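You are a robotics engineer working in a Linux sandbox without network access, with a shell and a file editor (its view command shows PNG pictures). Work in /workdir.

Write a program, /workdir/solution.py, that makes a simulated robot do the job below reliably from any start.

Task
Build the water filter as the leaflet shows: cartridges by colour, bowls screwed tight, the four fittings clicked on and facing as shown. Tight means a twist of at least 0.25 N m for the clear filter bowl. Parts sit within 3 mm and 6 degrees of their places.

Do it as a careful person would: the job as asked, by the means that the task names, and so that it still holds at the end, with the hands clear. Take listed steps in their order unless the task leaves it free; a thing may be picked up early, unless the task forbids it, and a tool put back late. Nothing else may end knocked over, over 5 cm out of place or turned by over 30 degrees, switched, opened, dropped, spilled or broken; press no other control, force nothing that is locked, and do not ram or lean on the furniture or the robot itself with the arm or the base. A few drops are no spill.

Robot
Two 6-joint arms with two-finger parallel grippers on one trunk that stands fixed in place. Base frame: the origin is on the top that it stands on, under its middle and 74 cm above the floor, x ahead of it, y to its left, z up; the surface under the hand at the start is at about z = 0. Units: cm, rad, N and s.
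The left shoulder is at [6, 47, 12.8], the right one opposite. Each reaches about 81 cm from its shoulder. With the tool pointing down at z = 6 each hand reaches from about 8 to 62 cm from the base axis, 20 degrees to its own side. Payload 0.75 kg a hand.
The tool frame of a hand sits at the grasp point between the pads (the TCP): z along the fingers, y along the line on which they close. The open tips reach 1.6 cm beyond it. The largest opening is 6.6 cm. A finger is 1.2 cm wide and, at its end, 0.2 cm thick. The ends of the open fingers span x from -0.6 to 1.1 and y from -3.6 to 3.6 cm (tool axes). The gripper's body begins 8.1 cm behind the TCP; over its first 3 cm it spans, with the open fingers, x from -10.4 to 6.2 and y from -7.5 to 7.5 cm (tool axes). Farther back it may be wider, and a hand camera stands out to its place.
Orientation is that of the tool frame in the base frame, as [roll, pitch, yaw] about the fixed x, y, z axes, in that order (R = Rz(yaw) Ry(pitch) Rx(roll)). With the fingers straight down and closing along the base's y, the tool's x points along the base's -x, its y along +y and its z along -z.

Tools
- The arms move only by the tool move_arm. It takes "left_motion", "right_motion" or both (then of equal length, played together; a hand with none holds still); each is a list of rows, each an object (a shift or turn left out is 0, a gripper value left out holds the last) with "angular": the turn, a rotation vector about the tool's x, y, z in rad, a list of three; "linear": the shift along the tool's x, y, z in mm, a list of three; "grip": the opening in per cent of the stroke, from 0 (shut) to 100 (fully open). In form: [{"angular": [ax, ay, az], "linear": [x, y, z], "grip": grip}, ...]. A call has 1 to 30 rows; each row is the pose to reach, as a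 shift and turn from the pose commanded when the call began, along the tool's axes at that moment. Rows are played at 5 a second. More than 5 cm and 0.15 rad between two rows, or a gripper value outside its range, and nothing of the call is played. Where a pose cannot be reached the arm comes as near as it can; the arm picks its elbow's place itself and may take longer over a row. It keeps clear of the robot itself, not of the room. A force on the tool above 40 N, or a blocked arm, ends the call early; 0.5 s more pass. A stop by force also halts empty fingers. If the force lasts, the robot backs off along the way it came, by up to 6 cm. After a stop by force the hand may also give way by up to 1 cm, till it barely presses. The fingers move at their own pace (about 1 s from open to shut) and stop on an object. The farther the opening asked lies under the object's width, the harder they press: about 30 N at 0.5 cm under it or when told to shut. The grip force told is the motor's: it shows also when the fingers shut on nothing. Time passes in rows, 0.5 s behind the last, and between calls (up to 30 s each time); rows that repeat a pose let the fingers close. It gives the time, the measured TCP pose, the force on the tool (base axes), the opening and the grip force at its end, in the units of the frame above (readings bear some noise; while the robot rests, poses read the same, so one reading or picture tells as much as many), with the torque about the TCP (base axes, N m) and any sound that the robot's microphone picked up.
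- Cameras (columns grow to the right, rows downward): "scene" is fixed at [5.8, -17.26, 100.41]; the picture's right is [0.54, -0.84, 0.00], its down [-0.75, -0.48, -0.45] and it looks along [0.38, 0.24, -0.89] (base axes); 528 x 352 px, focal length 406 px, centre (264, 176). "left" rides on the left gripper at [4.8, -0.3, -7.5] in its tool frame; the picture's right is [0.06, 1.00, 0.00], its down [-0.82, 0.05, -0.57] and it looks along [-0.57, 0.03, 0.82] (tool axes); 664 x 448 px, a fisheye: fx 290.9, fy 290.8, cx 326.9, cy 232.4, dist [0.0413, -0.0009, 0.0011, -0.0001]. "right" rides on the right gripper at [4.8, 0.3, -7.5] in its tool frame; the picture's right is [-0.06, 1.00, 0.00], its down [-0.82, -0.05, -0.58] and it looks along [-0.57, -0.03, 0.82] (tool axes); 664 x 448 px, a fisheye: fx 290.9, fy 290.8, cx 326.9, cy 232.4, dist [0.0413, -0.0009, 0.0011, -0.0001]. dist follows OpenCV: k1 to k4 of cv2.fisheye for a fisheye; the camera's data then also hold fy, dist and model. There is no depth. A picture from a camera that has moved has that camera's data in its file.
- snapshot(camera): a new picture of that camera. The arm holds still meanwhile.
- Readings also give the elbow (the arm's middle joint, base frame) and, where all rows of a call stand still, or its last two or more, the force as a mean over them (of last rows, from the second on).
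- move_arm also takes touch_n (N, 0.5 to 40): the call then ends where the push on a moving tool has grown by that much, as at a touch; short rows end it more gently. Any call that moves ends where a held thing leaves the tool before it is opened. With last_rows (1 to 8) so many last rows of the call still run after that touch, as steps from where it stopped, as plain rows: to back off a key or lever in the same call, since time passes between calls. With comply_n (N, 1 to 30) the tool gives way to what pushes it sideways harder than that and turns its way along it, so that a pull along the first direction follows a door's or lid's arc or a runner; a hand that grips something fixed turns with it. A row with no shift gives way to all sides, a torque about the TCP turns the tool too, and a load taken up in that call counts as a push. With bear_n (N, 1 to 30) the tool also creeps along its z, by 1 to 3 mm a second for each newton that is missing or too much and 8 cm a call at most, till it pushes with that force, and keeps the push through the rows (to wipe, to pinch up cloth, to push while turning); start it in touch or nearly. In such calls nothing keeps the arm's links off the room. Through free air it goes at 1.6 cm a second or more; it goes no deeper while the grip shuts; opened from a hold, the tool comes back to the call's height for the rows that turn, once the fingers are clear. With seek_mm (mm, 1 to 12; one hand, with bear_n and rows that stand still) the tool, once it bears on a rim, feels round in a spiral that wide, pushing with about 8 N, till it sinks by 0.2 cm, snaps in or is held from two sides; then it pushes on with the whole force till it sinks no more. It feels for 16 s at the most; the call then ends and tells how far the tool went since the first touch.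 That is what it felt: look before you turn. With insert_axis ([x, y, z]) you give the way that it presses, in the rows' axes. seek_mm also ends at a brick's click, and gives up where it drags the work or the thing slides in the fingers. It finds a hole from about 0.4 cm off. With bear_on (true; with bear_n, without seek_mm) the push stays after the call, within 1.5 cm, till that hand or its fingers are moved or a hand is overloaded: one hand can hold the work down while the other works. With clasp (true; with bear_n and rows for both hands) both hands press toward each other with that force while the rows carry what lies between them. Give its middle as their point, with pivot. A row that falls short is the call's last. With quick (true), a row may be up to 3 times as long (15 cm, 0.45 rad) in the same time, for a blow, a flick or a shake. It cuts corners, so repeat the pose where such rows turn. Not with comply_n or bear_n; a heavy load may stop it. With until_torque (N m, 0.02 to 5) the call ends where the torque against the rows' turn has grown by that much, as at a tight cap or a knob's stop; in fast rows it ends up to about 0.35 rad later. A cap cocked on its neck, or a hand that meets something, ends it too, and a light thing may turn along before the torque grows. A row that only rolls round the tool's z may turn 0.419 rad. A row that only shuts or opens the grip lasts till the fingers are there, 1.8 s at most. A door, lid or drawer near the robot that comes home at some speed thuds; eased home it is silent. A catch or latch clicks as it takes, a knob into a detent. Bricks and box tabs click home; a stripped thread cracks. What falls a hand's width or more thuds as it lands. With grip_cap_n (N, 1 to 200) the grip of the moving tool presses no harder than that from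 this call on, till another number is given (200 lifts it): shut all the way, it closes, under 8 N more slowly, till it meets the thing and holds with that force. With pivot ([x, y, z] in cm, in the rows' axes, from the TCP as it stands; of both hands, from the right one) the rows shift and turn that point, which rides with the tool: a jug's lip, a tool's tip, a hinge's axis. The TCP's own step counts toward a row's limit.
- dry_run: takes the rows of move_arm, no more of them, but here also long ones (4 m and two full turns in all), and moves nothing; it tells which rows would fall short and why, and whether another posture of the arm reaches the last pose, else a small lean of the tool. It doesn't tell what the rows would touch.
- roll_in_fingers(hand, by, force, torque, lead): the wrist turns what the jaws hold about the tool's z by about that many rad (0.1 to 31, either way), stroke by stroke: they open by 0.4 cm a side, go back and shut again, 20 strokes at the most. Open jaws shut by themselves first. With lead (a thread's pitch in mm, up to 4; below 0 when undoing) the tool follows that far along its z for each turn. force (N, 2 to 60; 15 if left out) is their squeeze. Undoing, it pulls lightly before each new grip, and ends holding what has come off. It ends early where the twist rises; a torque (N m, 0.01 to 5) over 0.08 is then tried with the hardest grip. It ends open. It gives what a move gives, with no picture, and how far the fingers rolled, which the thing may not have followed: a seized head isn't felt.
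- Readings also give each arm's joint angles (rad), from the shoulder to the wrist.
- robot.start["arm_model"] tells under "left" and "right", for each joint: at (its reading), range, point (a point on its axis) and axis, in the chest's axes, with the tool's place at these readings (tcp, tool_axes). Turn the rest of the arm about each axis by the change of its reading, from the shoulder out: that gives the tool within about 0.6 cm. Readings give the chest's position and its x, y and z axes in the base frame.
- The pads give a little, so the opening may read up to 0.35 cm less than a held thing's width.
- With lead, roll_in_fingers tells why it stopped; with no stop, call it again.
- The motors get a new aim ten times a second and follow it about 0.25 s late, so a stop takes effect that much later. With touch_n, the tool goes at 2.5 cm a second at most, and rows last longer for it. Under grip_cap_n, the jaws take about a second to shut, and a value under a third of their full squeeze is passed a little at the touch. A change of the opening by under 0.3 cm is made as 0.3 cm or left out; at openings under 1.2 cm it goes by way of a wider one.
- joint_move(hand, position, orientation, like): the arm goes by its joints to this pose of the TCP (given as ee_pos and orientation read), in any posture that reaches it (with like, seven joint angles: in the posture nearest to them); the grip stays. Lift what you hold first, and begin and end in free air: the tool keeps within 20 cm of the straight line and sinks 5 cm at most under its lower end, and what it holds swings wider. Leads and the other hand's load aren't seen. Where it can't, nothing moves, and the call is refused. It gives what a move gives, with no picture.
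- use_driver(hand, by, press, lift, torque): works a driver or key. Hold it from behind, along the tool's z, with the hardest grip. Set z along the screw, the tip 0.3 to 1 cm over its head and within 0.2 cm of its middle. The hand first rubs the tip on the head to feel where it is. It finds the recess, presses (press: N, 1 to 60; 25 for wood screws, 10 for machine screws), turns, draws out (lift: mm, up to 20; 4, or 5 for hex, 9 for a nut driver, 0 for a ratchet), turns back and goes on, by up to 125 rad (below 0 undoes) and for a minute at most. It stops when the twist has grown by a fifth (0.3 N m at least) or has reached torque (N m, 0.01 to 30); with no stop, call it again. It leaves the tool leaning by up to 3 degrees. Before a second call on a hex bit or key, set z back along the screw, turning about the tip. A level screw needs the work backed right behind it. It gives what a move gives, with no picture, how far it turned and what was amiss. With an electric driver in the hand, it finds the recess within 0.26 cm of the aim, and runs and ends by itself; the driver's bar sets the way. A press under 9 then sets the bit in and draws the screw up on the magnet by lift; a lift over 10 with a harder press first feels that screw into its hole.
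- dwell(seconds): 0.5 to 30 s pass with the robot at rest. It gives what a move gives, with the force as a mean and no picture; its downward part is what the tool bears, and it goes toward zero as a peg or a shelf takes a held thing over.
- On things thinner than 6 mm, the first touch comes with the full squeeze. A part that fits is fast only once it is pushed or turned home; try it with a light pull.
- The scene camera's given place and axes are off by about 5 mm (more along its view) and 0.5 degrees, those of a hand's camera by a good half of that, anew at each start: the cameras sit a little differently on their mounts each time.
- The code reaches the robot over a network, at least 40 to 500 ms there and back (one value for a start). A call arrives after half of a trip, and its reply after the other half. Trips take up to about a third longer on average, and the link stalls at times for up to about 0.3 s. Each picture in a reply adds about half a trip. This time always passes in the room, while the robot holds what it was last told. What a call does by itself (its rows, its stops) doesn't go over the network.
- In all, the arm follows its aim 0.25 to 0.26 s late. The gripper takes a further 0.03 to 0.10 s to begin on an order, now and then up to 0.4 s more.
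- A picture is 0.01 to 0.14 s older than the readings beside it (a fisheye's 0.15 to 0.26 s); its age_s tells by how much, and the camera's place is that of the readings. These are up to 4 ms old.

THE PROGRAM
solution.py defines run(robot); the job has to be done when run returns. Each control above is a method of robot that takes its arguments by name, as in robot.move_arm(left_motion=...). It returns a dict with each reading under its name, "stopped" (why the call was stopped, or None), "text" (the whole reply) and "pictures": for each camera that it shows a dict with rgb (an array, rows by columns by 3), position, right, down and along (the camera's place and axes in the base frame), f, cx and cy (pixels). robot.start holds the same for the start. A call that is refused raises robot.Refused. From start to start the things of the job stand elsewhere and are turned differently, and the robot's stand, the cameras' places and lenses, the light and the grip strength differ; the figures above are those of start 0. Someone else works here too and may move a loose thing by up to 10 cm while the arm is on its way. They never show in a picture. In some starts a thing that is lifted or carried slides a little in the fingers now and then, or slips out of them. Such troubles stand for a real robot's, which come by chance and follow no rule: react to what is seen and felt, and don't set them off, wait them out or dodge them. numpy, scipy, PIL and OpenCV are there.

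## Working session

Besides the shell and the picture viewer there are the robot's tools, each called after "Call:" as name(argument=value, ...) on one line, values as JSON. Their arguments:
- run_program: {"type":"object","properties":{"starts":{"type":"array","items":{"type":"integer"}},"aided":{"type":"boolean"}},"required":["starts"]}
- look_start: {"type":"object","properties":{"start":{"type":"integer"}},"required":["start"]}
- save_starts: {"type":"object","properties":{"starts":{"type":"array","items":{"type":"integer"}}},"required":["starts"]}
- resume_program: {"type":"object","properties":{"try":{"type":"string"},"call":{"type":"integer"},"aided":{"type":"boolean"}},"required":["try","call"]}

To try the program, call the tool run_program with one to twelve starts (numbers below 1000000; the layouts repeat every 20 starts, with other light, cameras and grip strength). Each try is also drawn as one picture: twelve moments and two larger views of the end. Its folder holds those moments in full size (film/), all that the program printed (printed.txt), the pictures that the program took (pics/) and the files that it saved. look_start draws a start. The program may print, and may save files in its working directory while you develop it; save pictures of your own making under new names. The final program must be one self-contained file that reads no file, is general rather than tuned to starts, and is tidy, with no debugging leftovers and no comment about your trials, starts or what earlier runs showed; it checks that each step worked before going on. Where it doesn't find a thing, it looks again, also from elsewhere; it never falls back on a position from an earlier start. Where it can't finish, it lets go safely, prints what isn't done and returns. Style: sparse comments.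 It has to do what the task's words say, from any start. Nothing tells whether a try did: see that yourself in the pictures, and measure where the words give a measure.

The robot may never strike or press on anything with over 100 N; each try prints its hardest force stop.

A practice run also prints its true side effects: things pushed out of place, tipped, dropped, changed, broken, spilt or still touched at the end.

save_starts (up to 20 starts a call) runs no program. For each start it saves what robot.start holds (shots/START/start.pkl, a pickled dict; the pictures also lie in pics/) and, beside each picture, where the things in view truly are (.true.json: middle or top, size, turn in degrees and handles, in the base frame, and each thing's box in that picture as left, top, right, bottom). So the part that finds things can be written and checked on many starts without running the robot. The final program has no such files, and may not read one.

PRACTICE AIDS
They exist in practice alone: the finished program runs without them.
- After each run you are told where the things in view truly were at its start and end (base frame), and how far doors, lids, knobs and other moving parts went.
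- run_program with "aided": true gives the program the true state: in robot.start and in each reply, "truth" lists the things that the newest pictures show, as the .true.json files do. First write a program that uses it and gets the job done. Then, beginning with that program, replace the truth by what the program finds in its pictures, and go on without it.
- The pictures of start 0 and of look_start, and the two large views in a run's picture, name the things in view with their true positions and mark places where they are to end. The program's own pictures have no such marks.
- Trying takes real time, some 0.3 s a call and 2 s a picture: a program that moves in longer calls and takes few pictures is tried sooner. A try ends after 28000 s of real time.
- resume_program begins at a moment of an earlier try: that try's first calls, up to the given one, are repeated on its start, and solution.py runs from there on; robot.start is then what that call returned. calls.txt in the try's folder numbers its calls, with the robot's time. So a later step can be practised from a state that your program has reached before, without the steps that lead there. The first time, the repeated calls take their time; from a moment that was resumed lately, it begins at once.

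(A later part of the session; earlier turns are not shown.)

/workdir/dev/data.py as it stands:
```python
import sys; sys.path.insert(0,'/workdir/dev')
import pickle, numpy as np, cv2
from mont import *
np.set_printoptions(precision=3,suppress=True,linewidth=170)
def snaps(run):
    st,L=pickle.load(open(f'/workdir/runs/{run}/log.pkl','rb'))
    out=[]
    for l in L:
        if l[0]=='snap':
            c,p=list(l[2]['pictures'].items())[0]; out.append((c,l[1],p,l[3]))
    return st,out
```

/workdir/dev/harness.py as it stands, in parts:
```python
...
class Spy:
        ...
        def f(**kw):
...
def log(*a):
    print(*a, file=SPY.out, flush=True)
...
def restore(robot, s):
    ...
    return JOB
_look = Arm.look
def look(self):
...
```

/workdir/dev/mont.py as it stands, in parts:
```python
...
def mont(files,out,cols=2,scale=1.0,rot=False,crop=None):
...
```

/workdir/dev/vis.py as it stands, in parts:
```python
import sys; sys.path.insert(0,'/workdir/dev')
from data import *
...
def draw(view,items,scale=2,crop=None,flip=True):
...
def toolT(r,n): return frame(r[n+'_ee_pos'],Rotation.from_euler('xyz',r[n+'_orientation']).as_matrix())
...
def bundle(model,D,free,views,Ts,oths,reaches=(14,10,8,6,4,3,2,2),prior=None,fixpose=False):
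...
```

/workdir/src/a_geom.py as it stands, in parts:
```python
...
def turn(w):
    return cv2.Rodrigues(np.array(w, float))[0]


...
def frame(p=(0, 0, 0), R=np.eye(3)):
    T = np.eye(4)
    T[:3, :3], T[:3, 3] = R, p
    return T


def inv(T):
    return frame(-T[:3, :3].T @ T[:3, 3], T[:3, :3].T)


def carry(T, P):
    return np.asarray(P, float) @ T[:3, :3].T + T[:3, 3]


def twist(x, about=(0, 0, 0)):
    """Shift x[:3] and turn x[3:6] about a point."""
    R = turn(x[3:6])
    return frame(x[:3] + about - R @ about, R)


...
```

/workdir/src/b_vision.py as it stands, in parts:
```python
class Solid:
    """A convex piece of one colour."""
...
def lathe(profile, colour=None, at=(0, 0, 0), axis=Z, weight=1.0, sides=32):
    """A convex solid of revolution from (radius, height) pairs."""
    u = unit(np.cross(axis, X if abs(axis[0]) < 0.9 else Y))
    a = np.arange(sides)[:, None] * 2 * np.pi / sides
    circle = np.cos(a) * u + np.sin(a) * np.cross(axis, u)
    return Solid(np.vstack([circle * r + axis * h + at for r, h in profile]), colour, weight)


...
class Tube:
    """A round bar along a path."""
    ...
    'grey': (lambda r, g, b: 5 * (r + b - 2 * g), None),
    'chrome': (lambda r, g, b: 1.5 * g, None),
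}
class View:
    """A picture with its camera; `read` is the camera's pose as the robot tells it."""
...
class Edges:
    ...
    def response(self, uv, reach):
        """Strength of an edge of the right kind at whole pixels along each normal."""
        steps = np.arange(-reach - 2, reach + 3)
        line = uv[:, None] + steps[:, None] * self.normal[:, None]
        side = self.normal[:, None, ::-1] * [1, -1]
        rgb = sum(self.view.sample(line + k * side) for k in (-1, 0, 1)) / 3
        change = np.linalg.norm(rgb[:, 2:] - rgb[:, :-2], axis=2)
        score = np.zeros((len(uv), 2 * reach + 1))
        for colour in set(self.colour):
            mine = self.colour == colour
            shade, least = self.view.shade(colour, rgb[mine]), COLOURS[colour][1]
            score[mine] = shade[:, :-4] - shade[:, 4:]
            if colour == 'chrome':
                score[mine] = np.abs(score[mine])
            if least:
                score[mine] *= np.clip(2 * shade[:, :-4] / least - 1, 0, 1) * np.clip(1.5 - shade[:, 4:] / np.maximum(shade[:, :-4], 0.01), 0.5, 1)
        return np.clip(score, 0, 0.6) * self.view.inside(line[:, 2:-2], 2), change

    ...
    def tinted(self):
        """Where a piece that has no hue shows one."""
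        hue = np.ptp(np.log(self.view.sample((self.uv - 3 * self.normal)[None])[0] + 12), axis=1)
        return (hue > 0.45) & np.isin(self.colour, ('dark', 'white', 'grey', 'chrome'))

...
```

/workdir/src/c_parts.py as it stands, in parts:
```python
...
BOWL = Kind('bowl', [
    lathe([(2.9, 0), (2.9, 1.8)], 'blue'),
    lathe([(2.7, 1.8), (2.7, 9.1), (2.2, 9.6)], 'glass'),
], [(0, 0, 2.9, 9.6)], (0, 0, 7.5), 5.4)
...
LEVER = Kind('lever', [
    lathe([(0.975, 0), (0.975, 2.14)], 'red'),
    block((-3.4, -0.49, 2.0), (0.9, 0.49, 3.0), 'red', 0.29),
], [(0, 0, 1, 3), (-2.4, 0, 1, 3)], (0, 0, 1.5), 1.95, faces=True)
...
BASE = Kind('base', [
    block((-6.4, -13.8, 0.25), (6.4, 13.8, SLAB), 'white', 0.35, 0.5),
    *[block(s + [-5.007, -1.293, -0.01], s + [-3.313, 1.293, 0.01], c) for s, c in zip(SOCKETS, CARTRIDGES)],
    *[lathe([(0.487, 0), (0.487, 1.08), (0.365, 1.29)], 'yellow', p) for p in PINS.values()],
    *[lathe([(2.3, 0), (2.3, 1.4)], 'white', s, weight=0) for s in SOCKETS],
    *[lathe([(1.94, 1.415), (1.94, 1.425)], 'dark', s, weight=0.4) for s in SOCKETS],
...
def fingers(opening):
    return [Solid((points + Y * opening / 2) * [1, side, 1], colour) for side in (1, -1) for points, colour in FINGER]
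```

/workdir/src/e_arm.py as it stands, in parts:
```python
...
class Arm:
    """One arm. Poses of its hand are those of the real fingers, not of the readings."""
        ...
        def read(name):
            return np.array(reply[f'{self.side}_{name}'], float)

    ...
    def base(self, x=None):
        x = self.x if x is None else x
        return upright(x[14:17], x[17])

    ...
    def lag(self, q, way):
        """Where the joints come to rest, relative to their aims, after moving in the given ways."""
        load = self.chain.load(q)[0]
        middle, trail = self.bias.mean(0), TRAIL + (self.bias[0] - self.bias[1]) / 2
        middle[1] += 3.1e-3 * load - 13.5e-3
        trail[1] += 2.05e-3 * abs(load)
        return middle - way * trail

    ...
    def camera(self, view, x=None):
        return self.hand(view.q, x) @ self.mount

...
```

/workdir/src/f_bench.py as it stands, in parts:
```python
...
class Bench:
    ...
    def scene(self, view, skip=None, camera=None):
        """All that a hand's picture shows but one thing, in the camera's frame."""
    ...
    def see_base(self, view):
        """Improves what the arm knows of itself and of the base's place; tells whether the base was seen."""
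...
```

Call:
run_program(starts=[0], aided=true)

```text
start 0: the program ran to its end; ended at 101 s after 41 calls; force stops 0; side effects: none; picture: runs/006_start0/film.png
truly, at the start (base frame, cm): water filter base middle [40.4, -2.5, 3.3], turned -89.0 degrees; red seal ring middle [26.7, 30.7, 2.0], turned -89.0 degrees; yellow filter cartridge middle [43.3, 23.6, 4.9], turned -89.0 degrees; blue end plug middle [35.2, 30.9, 2.3], turned -89.0 degrees; red seal ring middle [26.8, 23.2, 2.0], turned -89.0 degrees; black filter cartridge middle [43.2, 31.1, 4.9], turned -89.0 degrees; blue end plug middle [35.3, 23.4, 2.3], turned -89.0 degrees; red seal ring middle [27.0, 15.7, 2.0], turned -89.0 degrees; green filter cartridge middle [43.5, 16.1, 4.9], turned -89.0 degrees; blue end plug middle [35.5, 15.9, 2.3], turned -89.0 degrees; clear filter bowl middle [43.8, -22.4, 5.8], turned -89.0 degrees; clear filter bowl middle [44.1, -32.4, 5.8], turned -89.0 degrees; clear filter bowl middle [35.1, -36.1, 5.8], turned -89.0 degrees; grey inlet elbow middle [27.2, 6.0, 2.6], turned -89.0 degrees; filter gauge middle [27.4, -3.8, 3.7], turned -89.0 degrees; red filter lever middle [27.7, -12.3, 2.5], turned -89.0 degrees
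truly, at the end (base frame, cm): water filter base middle [40.4, -2.5, 3.3], turned -89.0 degrees; red seal ring middle [26.7, 30.7, 2.0], turned -89.0 degrees; yellow filter cartridge middle [43.3, 23.6, 4.9], turned -89.0 degrees; blue end plug middle [35.2, 30.9, 2.3], turned -89.0 degrees; red seal ring middle [26.8, 23.2, 2.0], turned -89.0 degrees; black filter cartridge middle [43.2, 31.1, 4.9], turned -89.0 degrees; blue end plug middle [35.3, 23.4, 2.3], turned -89.0 degrees; red seal ring middle [27.0, 15.7, 2.0], turned -89.0 degrees; green filter cartridge middle [43.5, 16.1, 4.9], turned -89.0 degrees; blue end plug middle [35.5, 15.9, 2.3], turned -89.0 degrees; clear filter bowl middle [43.8, -22.4, 5.8], turned -89.0 degrees; clear filter bowl middle [44.1, -32.4, 5.8], turned -89.0 degrees; clear filter bowl middle [35.1, -36.1, 5.8], turned -89.0 degrees; grey inlet elbow middle [27.2, 6.0, 2.6], turned -89.0 degrees; filter gauge middle [27.4, -3.8, 3.7], turned -89.0 degrees; red filter lever middle [27.7, -12.3, 2.5], turned -89.0 degrees
time 79.15267181396484 10.866216656
left [  -0.07   -0.14   -0.3     2.2     3.31   -3.61   -0.02   -0.13   -9.15    4.7     9.34   -0.08    0.08    0.21 3961.   -279.03  109.36    1.63] 0.9846153846153847 [[ 1.73 14.56  7.05  0.46 -0.55  0.91]
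 [-0.85 15.06  8.62  1.25  2.99 -0.71]]
right [  -0.52    0.41    0.16   -1.01    2.66    0.52   -0.04   -0.07   -7.54    3.15    5.93   -0.01   -0.15    0.15 4009.8  -279.     93.03    1.65] 1.0 [[ 0.25 19.28  6.53 -1.53  0.64 -3.73]
 [-2.01 19.4   3.86 -1.57  1.28 -1.03]]
seal ring [26.05 30.63  1.75] [-0.18  0.01  0.94]
seal ring [26.29 15.59  1.75] [-0.05  0.02  0.94]
seal ring [26.17 23.08  1.8 ] [-0.05 -0.    0.94]
lever [ 28.05 -12.47   1.1 ] [-0.   -0.    0.48]
gauge [26.6  -4.    1.02] [ 0.   -0.08  0.52]
end plug [34.77 15.62  1.2 ] [ 0.   -0.01  0.94]
end plug [34.67 23.12  1.18] [ 0.   -0.01  0.94]
yellow cartridge [42.77 23.28  1.03] [ 0.08 -0.12  0.94]
green cartridge [42.92 15.72  1.01] [-0.09 -0.16  0.94]
black cartridge [42.67 30.84  1.03] [ 0.04 -0.18  0.94]
inlet elbow [26.41  5.28  1.1 ] [-0.01 -0.01  0.62]
end plug [34.51 30.68  1.17] [-0.01 -0.01  0.94]
```

```bash
cd /workdir && cat > dev/show.py <<'E'
import sys; sys.path.insert(0,'/workdir/dev')
from vis import *
import os
exec(open('/workdir/dev/harness.py').read().split('_look = Arm.look')[0])
def rundir(r): return sorted(glob.glob(f'/workdir/runs/{int(r):03d}_*'))[0] if str(r).isdigit() else '/workdir/runs/'+r
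def load(r,n):
    d=pickle.load(open(f'{rundir(r)}/view_{n:04d}.pkl','rb')); job=restore(None,d['state']); v=View.__new__(View); vars(v).update(d['view'])
    v.rgb=v.rgb.astype(np.float32); v.slopes={}; v.arm=getattr(job,d['side']); v.fingers=fingers(v.arm.opening); v.truth=d['truth']
    return job,v
def numbers(r): return [int(f[-8:-4]) for f in sorted(glob.glob(f'{rundir(r)}/view_*.pkl'))]
def picture(r,n,scale=1.0,crop=None,dots=True,gamma=0.8):
    d=pickle.load(open(f'{rundir(r)}/view_{n:04d}.pkl','rb')); im=(255*(d['view']['rgb']/255)**gamma).astype(np.uint8)
    im=cv2.resize(im,None,fx=scale,fy=scale,interpolation=cv2.INTER_CUBIC if scale>1 else cv2.INTER_AREA); f=f'{rundir(r)}/fits_{n:04d}.pkl'
    if dots and os.path.exists(f):
        for name,uv,good in pickle.load(open(f,'rb')):
            for u,g in zip(uv,good): cv2.circle(im,tuple(np.round(((u+.5)*scale-.5)*8).astype(int)),6,(0,255,0) if g else (255,0,255),-1,cv2.LINE_AA,3)
    im=im[::-1,::-1]
    if crop: im=im[int(crop[1]*scale):int(crop[3]*scale),int(crop[0]*scale):int(crop[2]*scale)]
    im=np.ascontiguousarray(im); cv2.putText(im,str(n),(3,14),0,0.5,(255,255,0),1); return im
if __name__=='__main__':
    import argparse
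    p=argparse.ArgumentParser(); p.add_argument('run'); p.add_argument('n',nargs='*',type=int); p.add_argument('-s',type=float,default=0.8); p.add_argument('-c',type=int,default=3); p.add_argument('--crop',type=int,nargs=4); p.add_argument('-p',action='store_true'); p.add_argument('-o',default='a')
    a=p.parse_args(); N=numbers(a.run)
    ns=[n if n in N else min(N,key=lambda m:abs(m-n)) for n in a.n] or N
    mont([picture(a.run,n,a.s,a.crop,not a.p) for n in ns],f'/workdir/v/{a.o}.png',cols=min(a.c,len(ns)))
E
grep -v "^      fit.*\(ring\|plug\|cartr\)" runs/006_start0/log.txt | cut -c1-190 | head -120; python3 dev/show.py 6 35 37 39
```

```text
  # 1 joint_move 0 {'hand': 'left'} [35.53, 22.19, 23.07] F [0.1, 0.3, 2.6] T [-0.03, -0.03, -0.01] o 6.6 0.0  
  # 2 move_arm 13  [23.83, 35.96, 24.37] F [6.3, -4.2, 4.7] T [0.06, 0.11, 0.02] o 6.6 0.0  
  # 3 joint_move 0 {'hand': 'right'} [33.15, -12.51, 22.83] F [0.6, -0.4, 4.0] T [-0.04, 0.03, 0.0] o 6.6 0.1  
  # 4 move_arm 17  [24.14, -35.9, 24.49] F [5.4, 4.8, 3.3] T [0.19, -0.31, -0.01] o 6.6 0.1  
  # 5 snapshot scene 1
  # 6 move_arm 23  [39.16, 5.38, 17.99] F [-10.8, 16.6, -6.3] T [-0.21, -0.25, -0.01] o 6.6 0.0  
  # 7 snapshot left 2
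      fit 7 fingers 0.98 127 |x|=1.2 [-0.09 -0.73 -0.39  0.32 -0.33 -0.7 ]
      fit 7 base 0.96 244 |x|=1.2 
  # 8 move_arm 3  [39.07, 4.9, 18.67] F [15.1, -18.9, 6.0] T [0.18, 0.25, 0.0] o 6.6 0.0  
  # 9 snapshot left 3
      fit 9 fingers 0.98 128 |x|=1.2 [-0.08 -0.73 -0.39  0.3  -0.37 -0.7 ]
      fit 9 base 0.96 254 |x|=0.5 
  # 10 move_arm 14  [41.67, 3.76, 17.51] F [-5.9, 7.2, -1.2] T [0.24, 0.12, 0.04] o 6.6 0.1  
  # 11 snapshot left 4
      fit 11 fingers 0.88 114 |x|=1.2 [-0.11 -0.75 -0.4   0.17 -0.25 -0.77]
      fit 11 base 0.96 201 |x|=0.8 
  # 12 move_arm 9  [42.45, -5.07, 17.93] F [11.2, -15.6, 3.0] T [0.21, 0.25, 0.03] o 6.6 0.1  
  # 13 snapshot left 5
      fit 13 fingers 0.98 127 |x|=1.1 [-0.08 -0.76 -0.39  0.14 -0.37 -0.65]
      fit 13 base 0.96 102 |x|=1.6 
  # 14 move_arm 12  [38.09, 5.2, 17.82] F [9.7, -12.7, 1.6] T [-0.2, -0.23, 0.09] o 6.6 0.1  
  # 15 snapshot left 6
      fit 15 fingers 0.90 117 |x|=1.2 [-0.1  -0.76 -0.4   0.06 -0.27 -0.71]
      fit 15 base 0.97 253 |x|=0.9 
  # 16 move_arm 29  [30.9, 0.55, 17.92] F [-5.8, 15.9, -6.0] T [-0.32, -0.03, -0.13] o 6.6 0.1  
  # 17 snapshot left 7
      fit 17 fingers 0.96 125 |x|=1.1 [-0.09 -0.74 -0.4   0.21 -0.26 -0.6 ]
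      fit 17 base 0.94 256 |x|=0.8 
  # 18 move_arm 8  [29.05, 0.73, 18.97] F [-7.0, 13.2, -5.3] T [-0.18, -0.17, 0.03] o 6.6 0.1  
  # 19 snapshot left 8
  # 20 move_arm 14  [28.82, 20.81, 19.04] F [6.1, -8.3, 2.9] T [0.28, 0.14, 0.03] o 6.6 0.2  
  # 21 snapshot left 9
  # 22 move_arm 9  [40.58, 23.18, 18.79] F [-8.9, 6.0, -5.2] T [-0.26, -0.23, 0.02] o 6.6 0.0  
  # 23 snapshot left 10
      fit 19 base 0.97 176 |x|=0.4 
      fit 21 base 0.80 32 |x|=0.5 
      fit 23 base 0.93 119 |x|=0.6 
      fit 19 lever 0.98 49 |x|=0.4 [ 0.27 -0.33  0.01 -0.01 -0.   -0.06]
      fit 19 bowl 0.42 8 |x|=0.2 [ 0.03 -0.21 -0.05  0.   -0.01  0.  ]
      fit 19 bowl 0.27 7 |x|=0.0 [-0.01  0.01 -0.   -0.01 -0.01  0.  ]
      fit 19 bowl 0.12 5 |x|=0.2 [-0.   -0.2  -0.08  0.01  0.    0.  ]
      fit 19 bowl 0.14 19 |x|=0.5 [ 0.36  0.33 -0.03  0.01  0.17  0.  ]
      fit 19 gauge 0.91 40 |x|=0.6 [-0.23 -0.36 -0.35  0.01 -0.17 -0.06]
      fit 19 inlet elbow 0.49 24 |x|=0.2 [-0.09 -0.16 -0.05 -0.01 -0.02 -0.11]
      fit 19 inlet elbow 0.00 0 |x|=0.0 [0. 0. 0. 0. 0. 0.]
      fit 19 spout 0.37 13 |x|=0.4 [-0.39  0.13 -0.04  0.01  0.15  0.  ]
      fit 21 bowl 0.19 10 |x|=0.2 [-0.11 -0.17 -0.    0.02 -0.02  0.  ]
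      fit 21 bowl 0.26 24 |x|=0.4 [ 0.35  0.15  0.19 -0.    0.03  0.  ]
      fit 21 bowl 0.42 10 |x|=1.0 [-1.02 -0.09  0.09  0.   -0.04  0.  ]
      fit 21 inlet elbow 0.71 32 |x|=0.1 [ 0.04  0.05  0.02 -0.03 -0.01 -0.04]
      fit 21 spout 0.00 0 |x|=0.9 [ 0.84  0.17  0.   -0.08  0.38  0.  ]
      fit 21 spout 0.00 0 |x|=0.0 [0. 0. 0. 0. 0. 0.]
      fit 23 bowl 0.27 30 |x|=0.6 [ 0.58  0.24  0.14 -0.09  0.    0.  ]
      fit 23 bowl 0.20 17 |x|=0.3 [-0.24  0.18 -0.05 -0.07 -0.03  0.  ]
      fit 23 spout 0.62 61 |x|=1.7 [-0.2  -0.11 -0.07  0.19 -0.38  1.67]
      fit 23 spout 0.30 10 |x|=1.4 [-0.02 -0.84 -0.15  0.86 -0.36  0.56]
      fit 23 spout 0.00 0 |x|=2.2 [-1.18 -1.27 -0.16 -1.21  0.4   0.44]
  # 24 move_arm 15  [24.55, 36.06, 24.87] F [5.7, -4.3, 3.0] T [-0.07, -0.17, 0.04] o 6.6 0.1  
  # 25 move_arm 20  [39.0, -10.86, 18.02] F [-10.0, -11.7, -6.2] T [0.27, -0.19, 0.02] o 6.6 0.0  
  # 26 snapshot right 11
      fit 26 fingers 0.94 121 |x|=1.0 [ 0.25  0.44 -0.24 -0.02  0.63  0.46]
      fit 26 base 0.98 258 |x|=0.9 
  # 27 move_arm 14  [42.27, -8.07, 17.74] F [-8.9, -8.5, -3.3] T [-0.1, 0.0, -0.02] o 6.6 0.1  
  # 28 snapshot right 12
      fit 28 fingers 1.00 129 |x|=1.0 [ 0.26  0.46 -0.26  0.01  0.61  0.61]
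      fit 28 base 0.89 189 |x|=0.5 
  # 29 move_arm 9  [41.92, -0.34, 18.12] F [10.1, 11.1, 2.3] T [-0.28, 0.21, 0.05] o 6.6 0.0  
  # 30 snapshot right 13
      fit 30 fingers 0.96 124 |x|=1.0 [ 0.26  0.46 -0.27  0.03  0.59  0.48]
      fit 30 base 0.99 110 |x|=0.9 
  # 31 move_arm 12  [38.46, -10.28, 18.13] F [2.6, 2.7, -4.1] T [0.24, -0.19, -0.11] o 6.6 0.1  
  # 32 snapshot right 14
      fit 32 fingers 0.88 114 |x|=1.0 [ 0.25  0.44 -0.25 -0.13  0.61  0.59]
      fit 32 base 0.94 245 |x|=0.6 
  # 33 move_arm 29  [30.92, -6.24, 17.85] F [-5.0, -12.7, -5.1] T [0.32, -0.02, 0.14] o 6.6 0.0  
  # 34 snapshot right 15
      fit 34 fingers 0.98 125 |x|=1.0 [ 0.24  0.44 -0.24 -0.05  0.67  0.41]
      fit 34 base 0.95 263 |x|=0.9 
  # 35 move_arm 8  [28.89, -6.32, 18.98] F [-6.8, -12.2, -5.7] T [0.24, -0.22, -0.02] o 6.6 0.1  
  # 36 snapshot right 16
  # 37 move_arm 14  [29.65, -26.15, 19.21] F [7.1, 6.7, 4.2] T [-0.18, 0.3, -0.04] o 6.6 0.1  
  # 38 snapshot right 17
  # 39 move_arm 9  [41.91, -28.31, 19.09] F [-8.0, -3.3, -3.8] T [0.11, -0.37, -0.04] o 6.6 0.1  
  # 40 snapshot right 18
      fit 36 base 0.92 166 |x|=0.7 
      fit 38 base 0.83 48 |x|=0.9 
      fit 40 base 0.96 148 |x|=0.5 
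      fit 36 bowl 0.46 27 |x|=1.3 [ 0.76 -0.95  0.42 -0.01  0.15  0.  ]
      fit 36 bowl 0.48 28 |x|=1.4 [ 0.06  1.37 -0.27 -0.    0.04  0.  ]
      fit 36 bowl 0.28 18 |x|=0.5 [ 0.48 -0.12  0.12 -0.02  0.12  0.  ]
      fit 36 spout 0.41 26 |x|=1.0 [ 0.66 -0.33  0.26  0.27 -0.56  0.01]
      fit 36 spout 0.00 0 |x|=2.3 [ 0.   -2.19  0.57  0.04  0.15  0.4 ]
      fit 38 bowl 0.65 76 |x|=0.6 [-0.22  0.29  0.27 -0.32  0.19  0.  ]
      fit 38 bowl 0.65 75 |x|=0.5 [ 0.08 -0.32  0.36 -0.06  0.17  0.  ]
      fit 38 bowl 0.48 43 |x|=2.3 [ 1.46 -1.73  0.14 -0.11  0.34  0.  ]
      fit 38 bowl 0.40 40 |x|=2.2 [-1.57  1.51 -0.16 -0.01 -0.12  0.  ]
      fit 38 bowl 0.64 74 |x|=2.4 [-2.33  0.12  0.17  0.06  0.16  0.  ]
      fit 38 bowl 0.64 75 |x|=2.7 [-2.63  0.14  0.09 -0.27  0.23  0.  ]
      fit 38 spout 0.60 49 |x|=1.6 [ 0.44  0.97 -0.06  1.09 -0.1  -0.38]
      fit 38 spout 0.00 0 |x|=0.0 [0. 0. 0. 0. 0. 0.]
      fit 40 bowl 0.60 58 |x|=0.6 [ 0.2  -0.37 -0.31 -0.14  0.18  0.  ]
      fit 40 bowl 0.59 57 |x|=0.5 [-0.09 -0.37 -0.31 -0.14  0.16  0.  ]
      fit 40 bowl 0.52 66 |x|=0.8 [ 0.6  -0.45  0.07 -0.16  0.12  0.  ]
      fit 40 bowl 0.53 62 |x|=0.4 [ 0.04 -0.13  0.32 -0.04  0.25  0.  ]
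      fit 40 bowl 0.50 63 |x|=4.8 [ 3.2  -3.54  0.21 -0.04  0.12  0.  ]
      fit 40 bowl 0.00 0 |x|=0.0 [0. 0. 0. 0. 0. 0.]
      fit 40 spout 0.00 0 |x|=0.0 [0. 0. 0. 0. 0. 0.]
      fit 40 spout 0.31 38 |x|=0.6 [0.13 0.43 0.02 0.2  0.11 0.21]
      fit 40 spout 0.37 46 |x|=0.9 [-0.48  0.27  0.15  0.59  0.3   0.17]
      fit 40 spout 0.59 10 |x|=1.0 [-0.66 -0.61  0.3   0.07  0.04  0.  ]
  # 41 move_arm 14  [24.25, -35.57, 25.1] F [6.6, 3.0, 3.1] T [0.19, -0.27, 0.0] o 6.6 0.0  
CHECKPOINT prepared 41 clock 100.9
time 79.15267181396484 10.866216656
left [  -0.07   -0.14   -0.3     2.2     3.31   -3.61   -0.02   -0.13   -9.15    4.7     9.34   -0.08    0.08    0.21 3961.   -279.03  109.36    1.63] 0.9846153846153847 [[ 1.73 14.56  7.05 
 [-0.85 15.06  8.62  1.25  2.99 -0.71]]
right [  -0.52    0.41    0.16   -1.01    2.66    0.52   -0.04   -0.07   -7.54    3.15    5.93   -0.01   -0.15    0.15 4009.8  -279.     93.03    1.65] 1.0 [[ 0.25 19.28  6.53 -1.53  0.64 -3
 [-2.01 19.4   3.86 -1.57  1.28 -1.03]]
seal ring [26.05 30.63  1.75] [-0.18  0.01  0.94]
seal ring [26.29 15.59  1.75] [-0.05  0.02  0.94]
```

View /workdir/v/a.png

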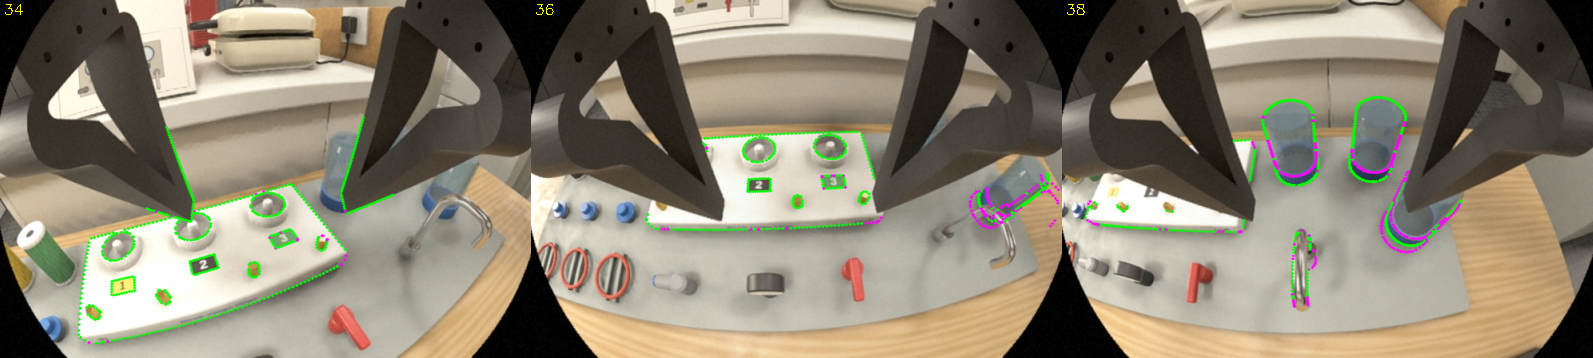

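```bash
cd /workdir && sed -i "s/        seen &= (depth_out > depth) | (np.not_equal(colour_out, None) \& (depth_out > depth - 0.5))/&\n        seen \&= (colour != 'glass') | (colour_out != 'blue')/" src/b_vision.py && sed -i 's/middle\[1\] += 3.1e-3 \* load - 13.5e-3/middle[1:3] += 3.1e-3 * load + 3e-3, 6e-3/' src/e_arm.py && cat > /tmp/s1.py <<'E'
import sys; sys.path.insert(0,'/workdir/dev')
from show import *
st,S=snaps('004_start0')
cams=pickle.load(open('/tmp/cams.pkl','rb'))
def spout(d):
    T=frame([d['x'],d['y'],0],turn([d['ax'],d['ay'],d['az']]))
    path=[(0,0,2.2),(0,0,d['z0'])]+[(d[f'x{k}'],0,d[f'z{k}']) for k in range(1,7)]
    c=lathe([(d['r'],0),(d['r'],d['sh']-d['ch']),(d['r']-d['ch'],d['sh'])],'chrome')
    P=[Solid(carry(T,c.points),'chrome'),Tube(carry(T,path),d['rt'],'chrome')]
    for at in ([3,-20,0],[3,-30,0],[-6,-33.5,0]): P+=[Solid(p.points+at,p.colour) for p in BOWL.pieces]
    return P+BASE.pieces+[Solid(p.points+[-11.75,-9.5,0],p.colour) for p in LEVER.pieces]
D0=dict(x=-9.0,y=-21.5,ax=0.0,ay=-0.1,az=0,r=.98,sh=2.2,ch=0.15,rt=0.47,z0=8.2,x1=-0.3,z1=9.4,x2=-1.2,z2=10.3,x3=-2.6,z3=10.6,x4=-4.0,z4=10.3,x5=-5.0,z5=9.4,x6=-5.2,z6=8.2)
idx=[43,42,41,40,44,23,38,36]; V=[View(S[i][2]) for i in idx]; Ts=[cams[i][0]@frame(-0.25*Z) for i in idx]
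O=[[(fingers(6.6),twist(np.array([-.03,-.22,-.14,0,0,0]) if S[i][0]=='left' else np.array([.08,.14,-.09,0,0,0]))@inv(v.read)@toolT(S[i][3],S[i][0]))] for i,v in zip(idx,V)]
for n in (34,36,38,40,32):
    job,v=load(6,n); job.see_base(v); V.append(v); Ts.append(inv(v.arm.camera(v))@v.arm.base()); O.append(job.scene(v)[:1])
D,Ts,E=bundle(spout,D0,[k for k in D0 if k not in ('z0','x3','z1','z5','z6')],V,Ts,O,(8,6,5,4,4,3,3,2,2))
ims=[]
for k in (0,1,2,3,4,8,9,12):
    e=E[k]; u=np.array([663,447])-e.uv[e.index<2]
    if not len(u): continue
    c=(u.min(0)+u.max(0))/2; x0=int(np.clip(c[0]-110,0,444)); y0=int(np.clip(c[1]-125,0,198))
    ims.append(draw(V[k],[e],2.2,(x0,y0,x0+220,y0+250)))
mont(ims,'v/a.png',4)
E
python3 /tmp/s1.py
```

```text
med 0.205 x=-8.973(0.014) y=-21.502(0.018) ax=0.019(0.003) ay=-0.091(0.003) az=-0.007(0.004) r=0.964(0.016) sh=2.205(0.040) ch=-0.029(0.025) rt=0.461(0.003) x1=-0.238(0.030) x2=-1.277(0.060) z2=10.377(0.036) z3=10.586(0.023) x4=-4.774(0.044) z4=10.470(0.034) x5=-5.174(0.025) x6=-5.143(0.033)
```

View /workdir/v/a.png

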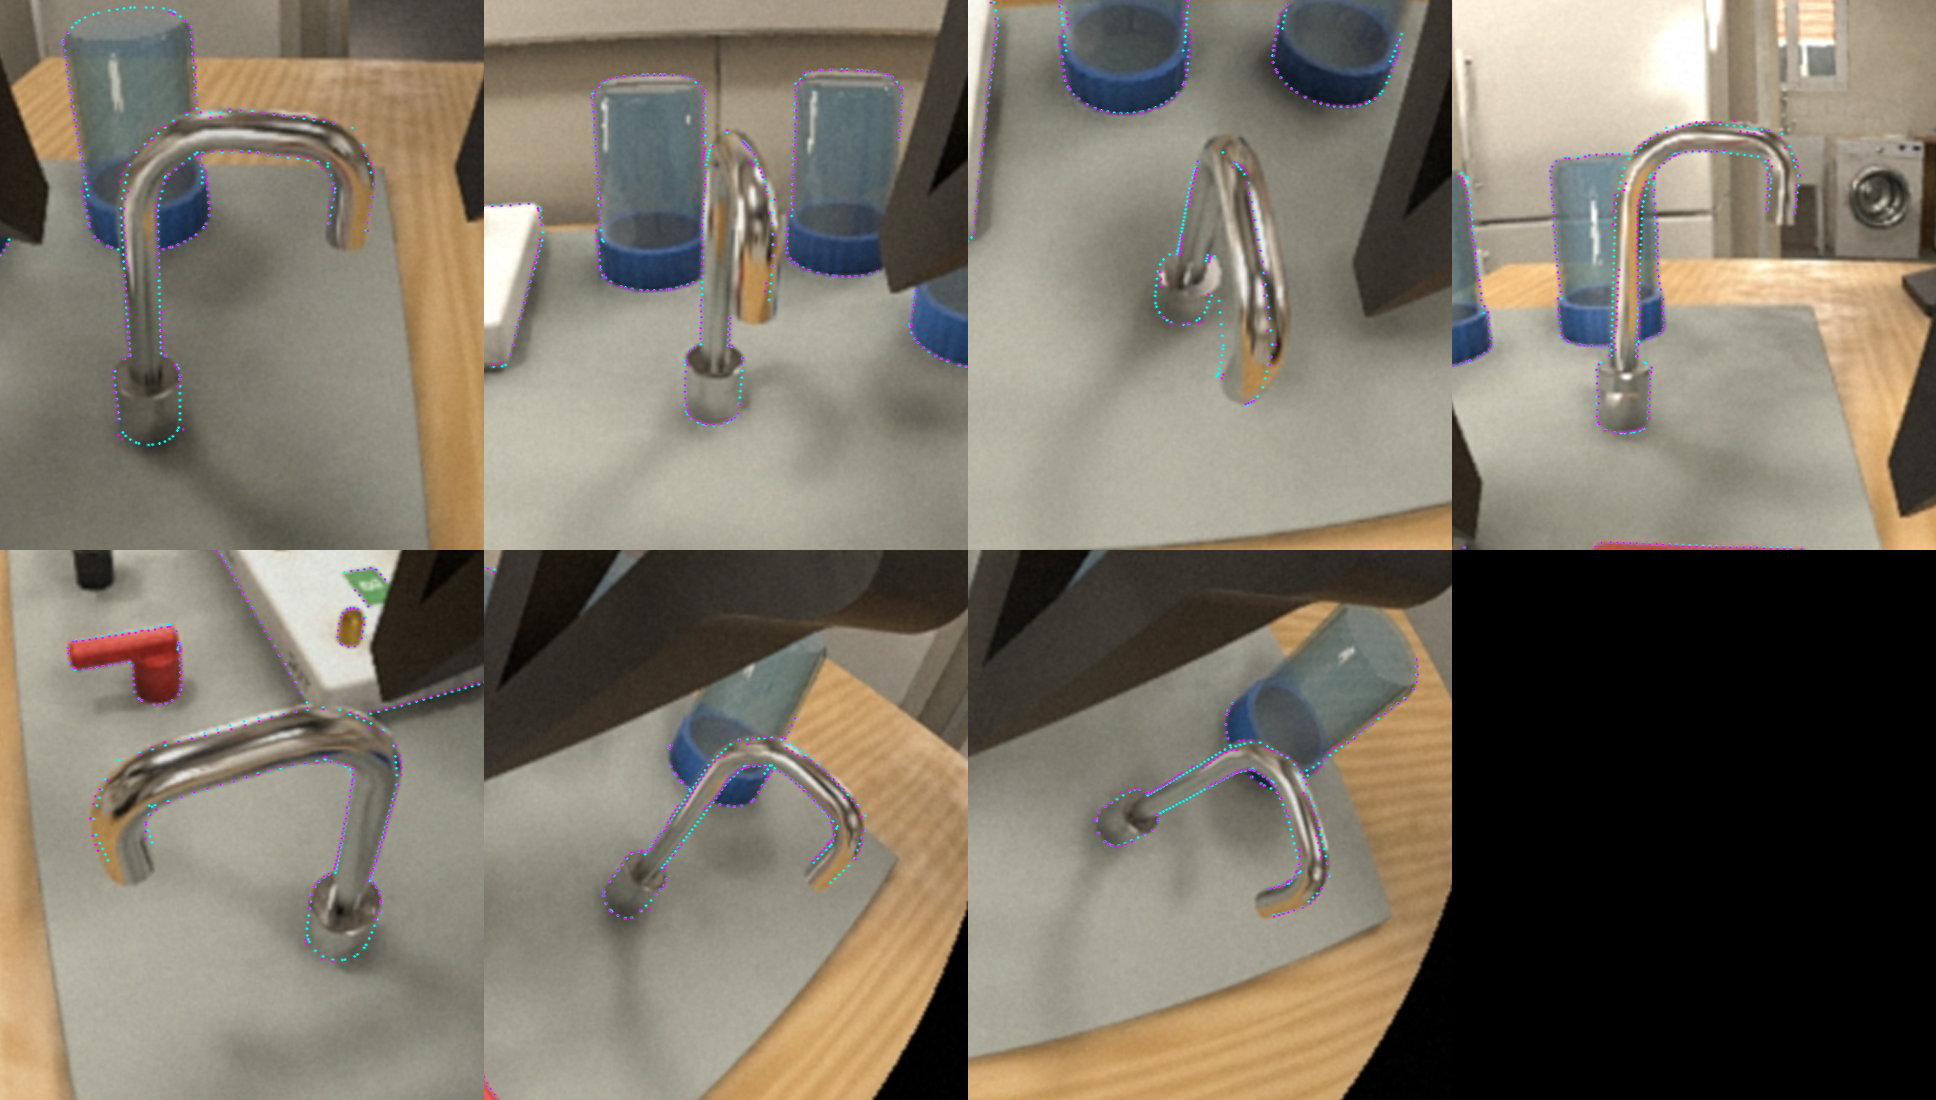

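```bash
cd /workdir && python3 - <<'E'
s=open('/workdir/src/b_vision.py').read()
s=s.replace('''            if colour == 'chrome':
                score[mine] = np.abs(score[mine])
''','''            if colour == 'chrome':
                shade = np.log(rgb[mine] + 12)
                score[mine] = 2.5 * np.abs(shade[:, :-4] - shade[:, 4:]).max(2)
''')
s=s.replace("'chrome': (lambda r, g, b: 1.5 * g, None)","'chrome': (lambda r, g, b: g + b, None)")
s=s.replace("np.isin(self.colour, ('dark', 'white', 'grey', 'chrome'))","np.isin(self.colour, ('dark', 'white', 'grey'))")
open('/workdir/src/b_vision.py','w').write(s)
s=open('/tmp/s1.py').read()
s=s.replace("path=[(0,0,2.2),(0,0,d['z0'])]+[(d[f'x{k}'],0,d[f'z{k}']) for k in range(1,7)]","a=np.linspace(0,np.pi/2,7); R,Q,H,L=d['R'],d['Q'],d['H'],d['L']; path=[(0,0,2.2)]+[(R*np.cos(t)-R,0,H-R+R*np.sin(t)) for t in a]+[(Q-L-Q*np.sin(t),0,H-Q+Q*np.cos(t)) for t in a]+[(-L+d['e'],0,7.8)]")
s=s.replace("z0=8.2,x1=-0.3,z1=9.4,x2=-1.2,z2=10.3,x3=-2.6,z3=10.6,x4=-4.0,z4=10.3,x5=-5.0,z5=9.4,x6=-5.2,z6=8.2","R=2.2,Q=1.4,H=10.6,L=5.2,e=0").replace("ch=0.15","ch=0.02").replace("('z0','x3','z1','z5','z6')","('ch',)").replace('ax=0.0,','ax=0.02,').replace("(8,6,5,4,4,3,3,2,2)","(12,10,8,6,5,4,4,3,3,2,2)")
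open('/tmp/s1.py','w').write(s)
E
python3 /tmp/s1.py
```

```text
med 0.191 x=-8.976(0.012) y=-21.494(0.016) ax=0.019(0.002) ay=-0.085(0.002) az=0.001(0.003) r=0.981(0.008) sh=2.253(0.030) rt=0.469(0.003) R=2.390(0.036) Q=1.250(0.046) H=10.554(0.017) L=5.201(0.019) e=0.006(0.028)
```

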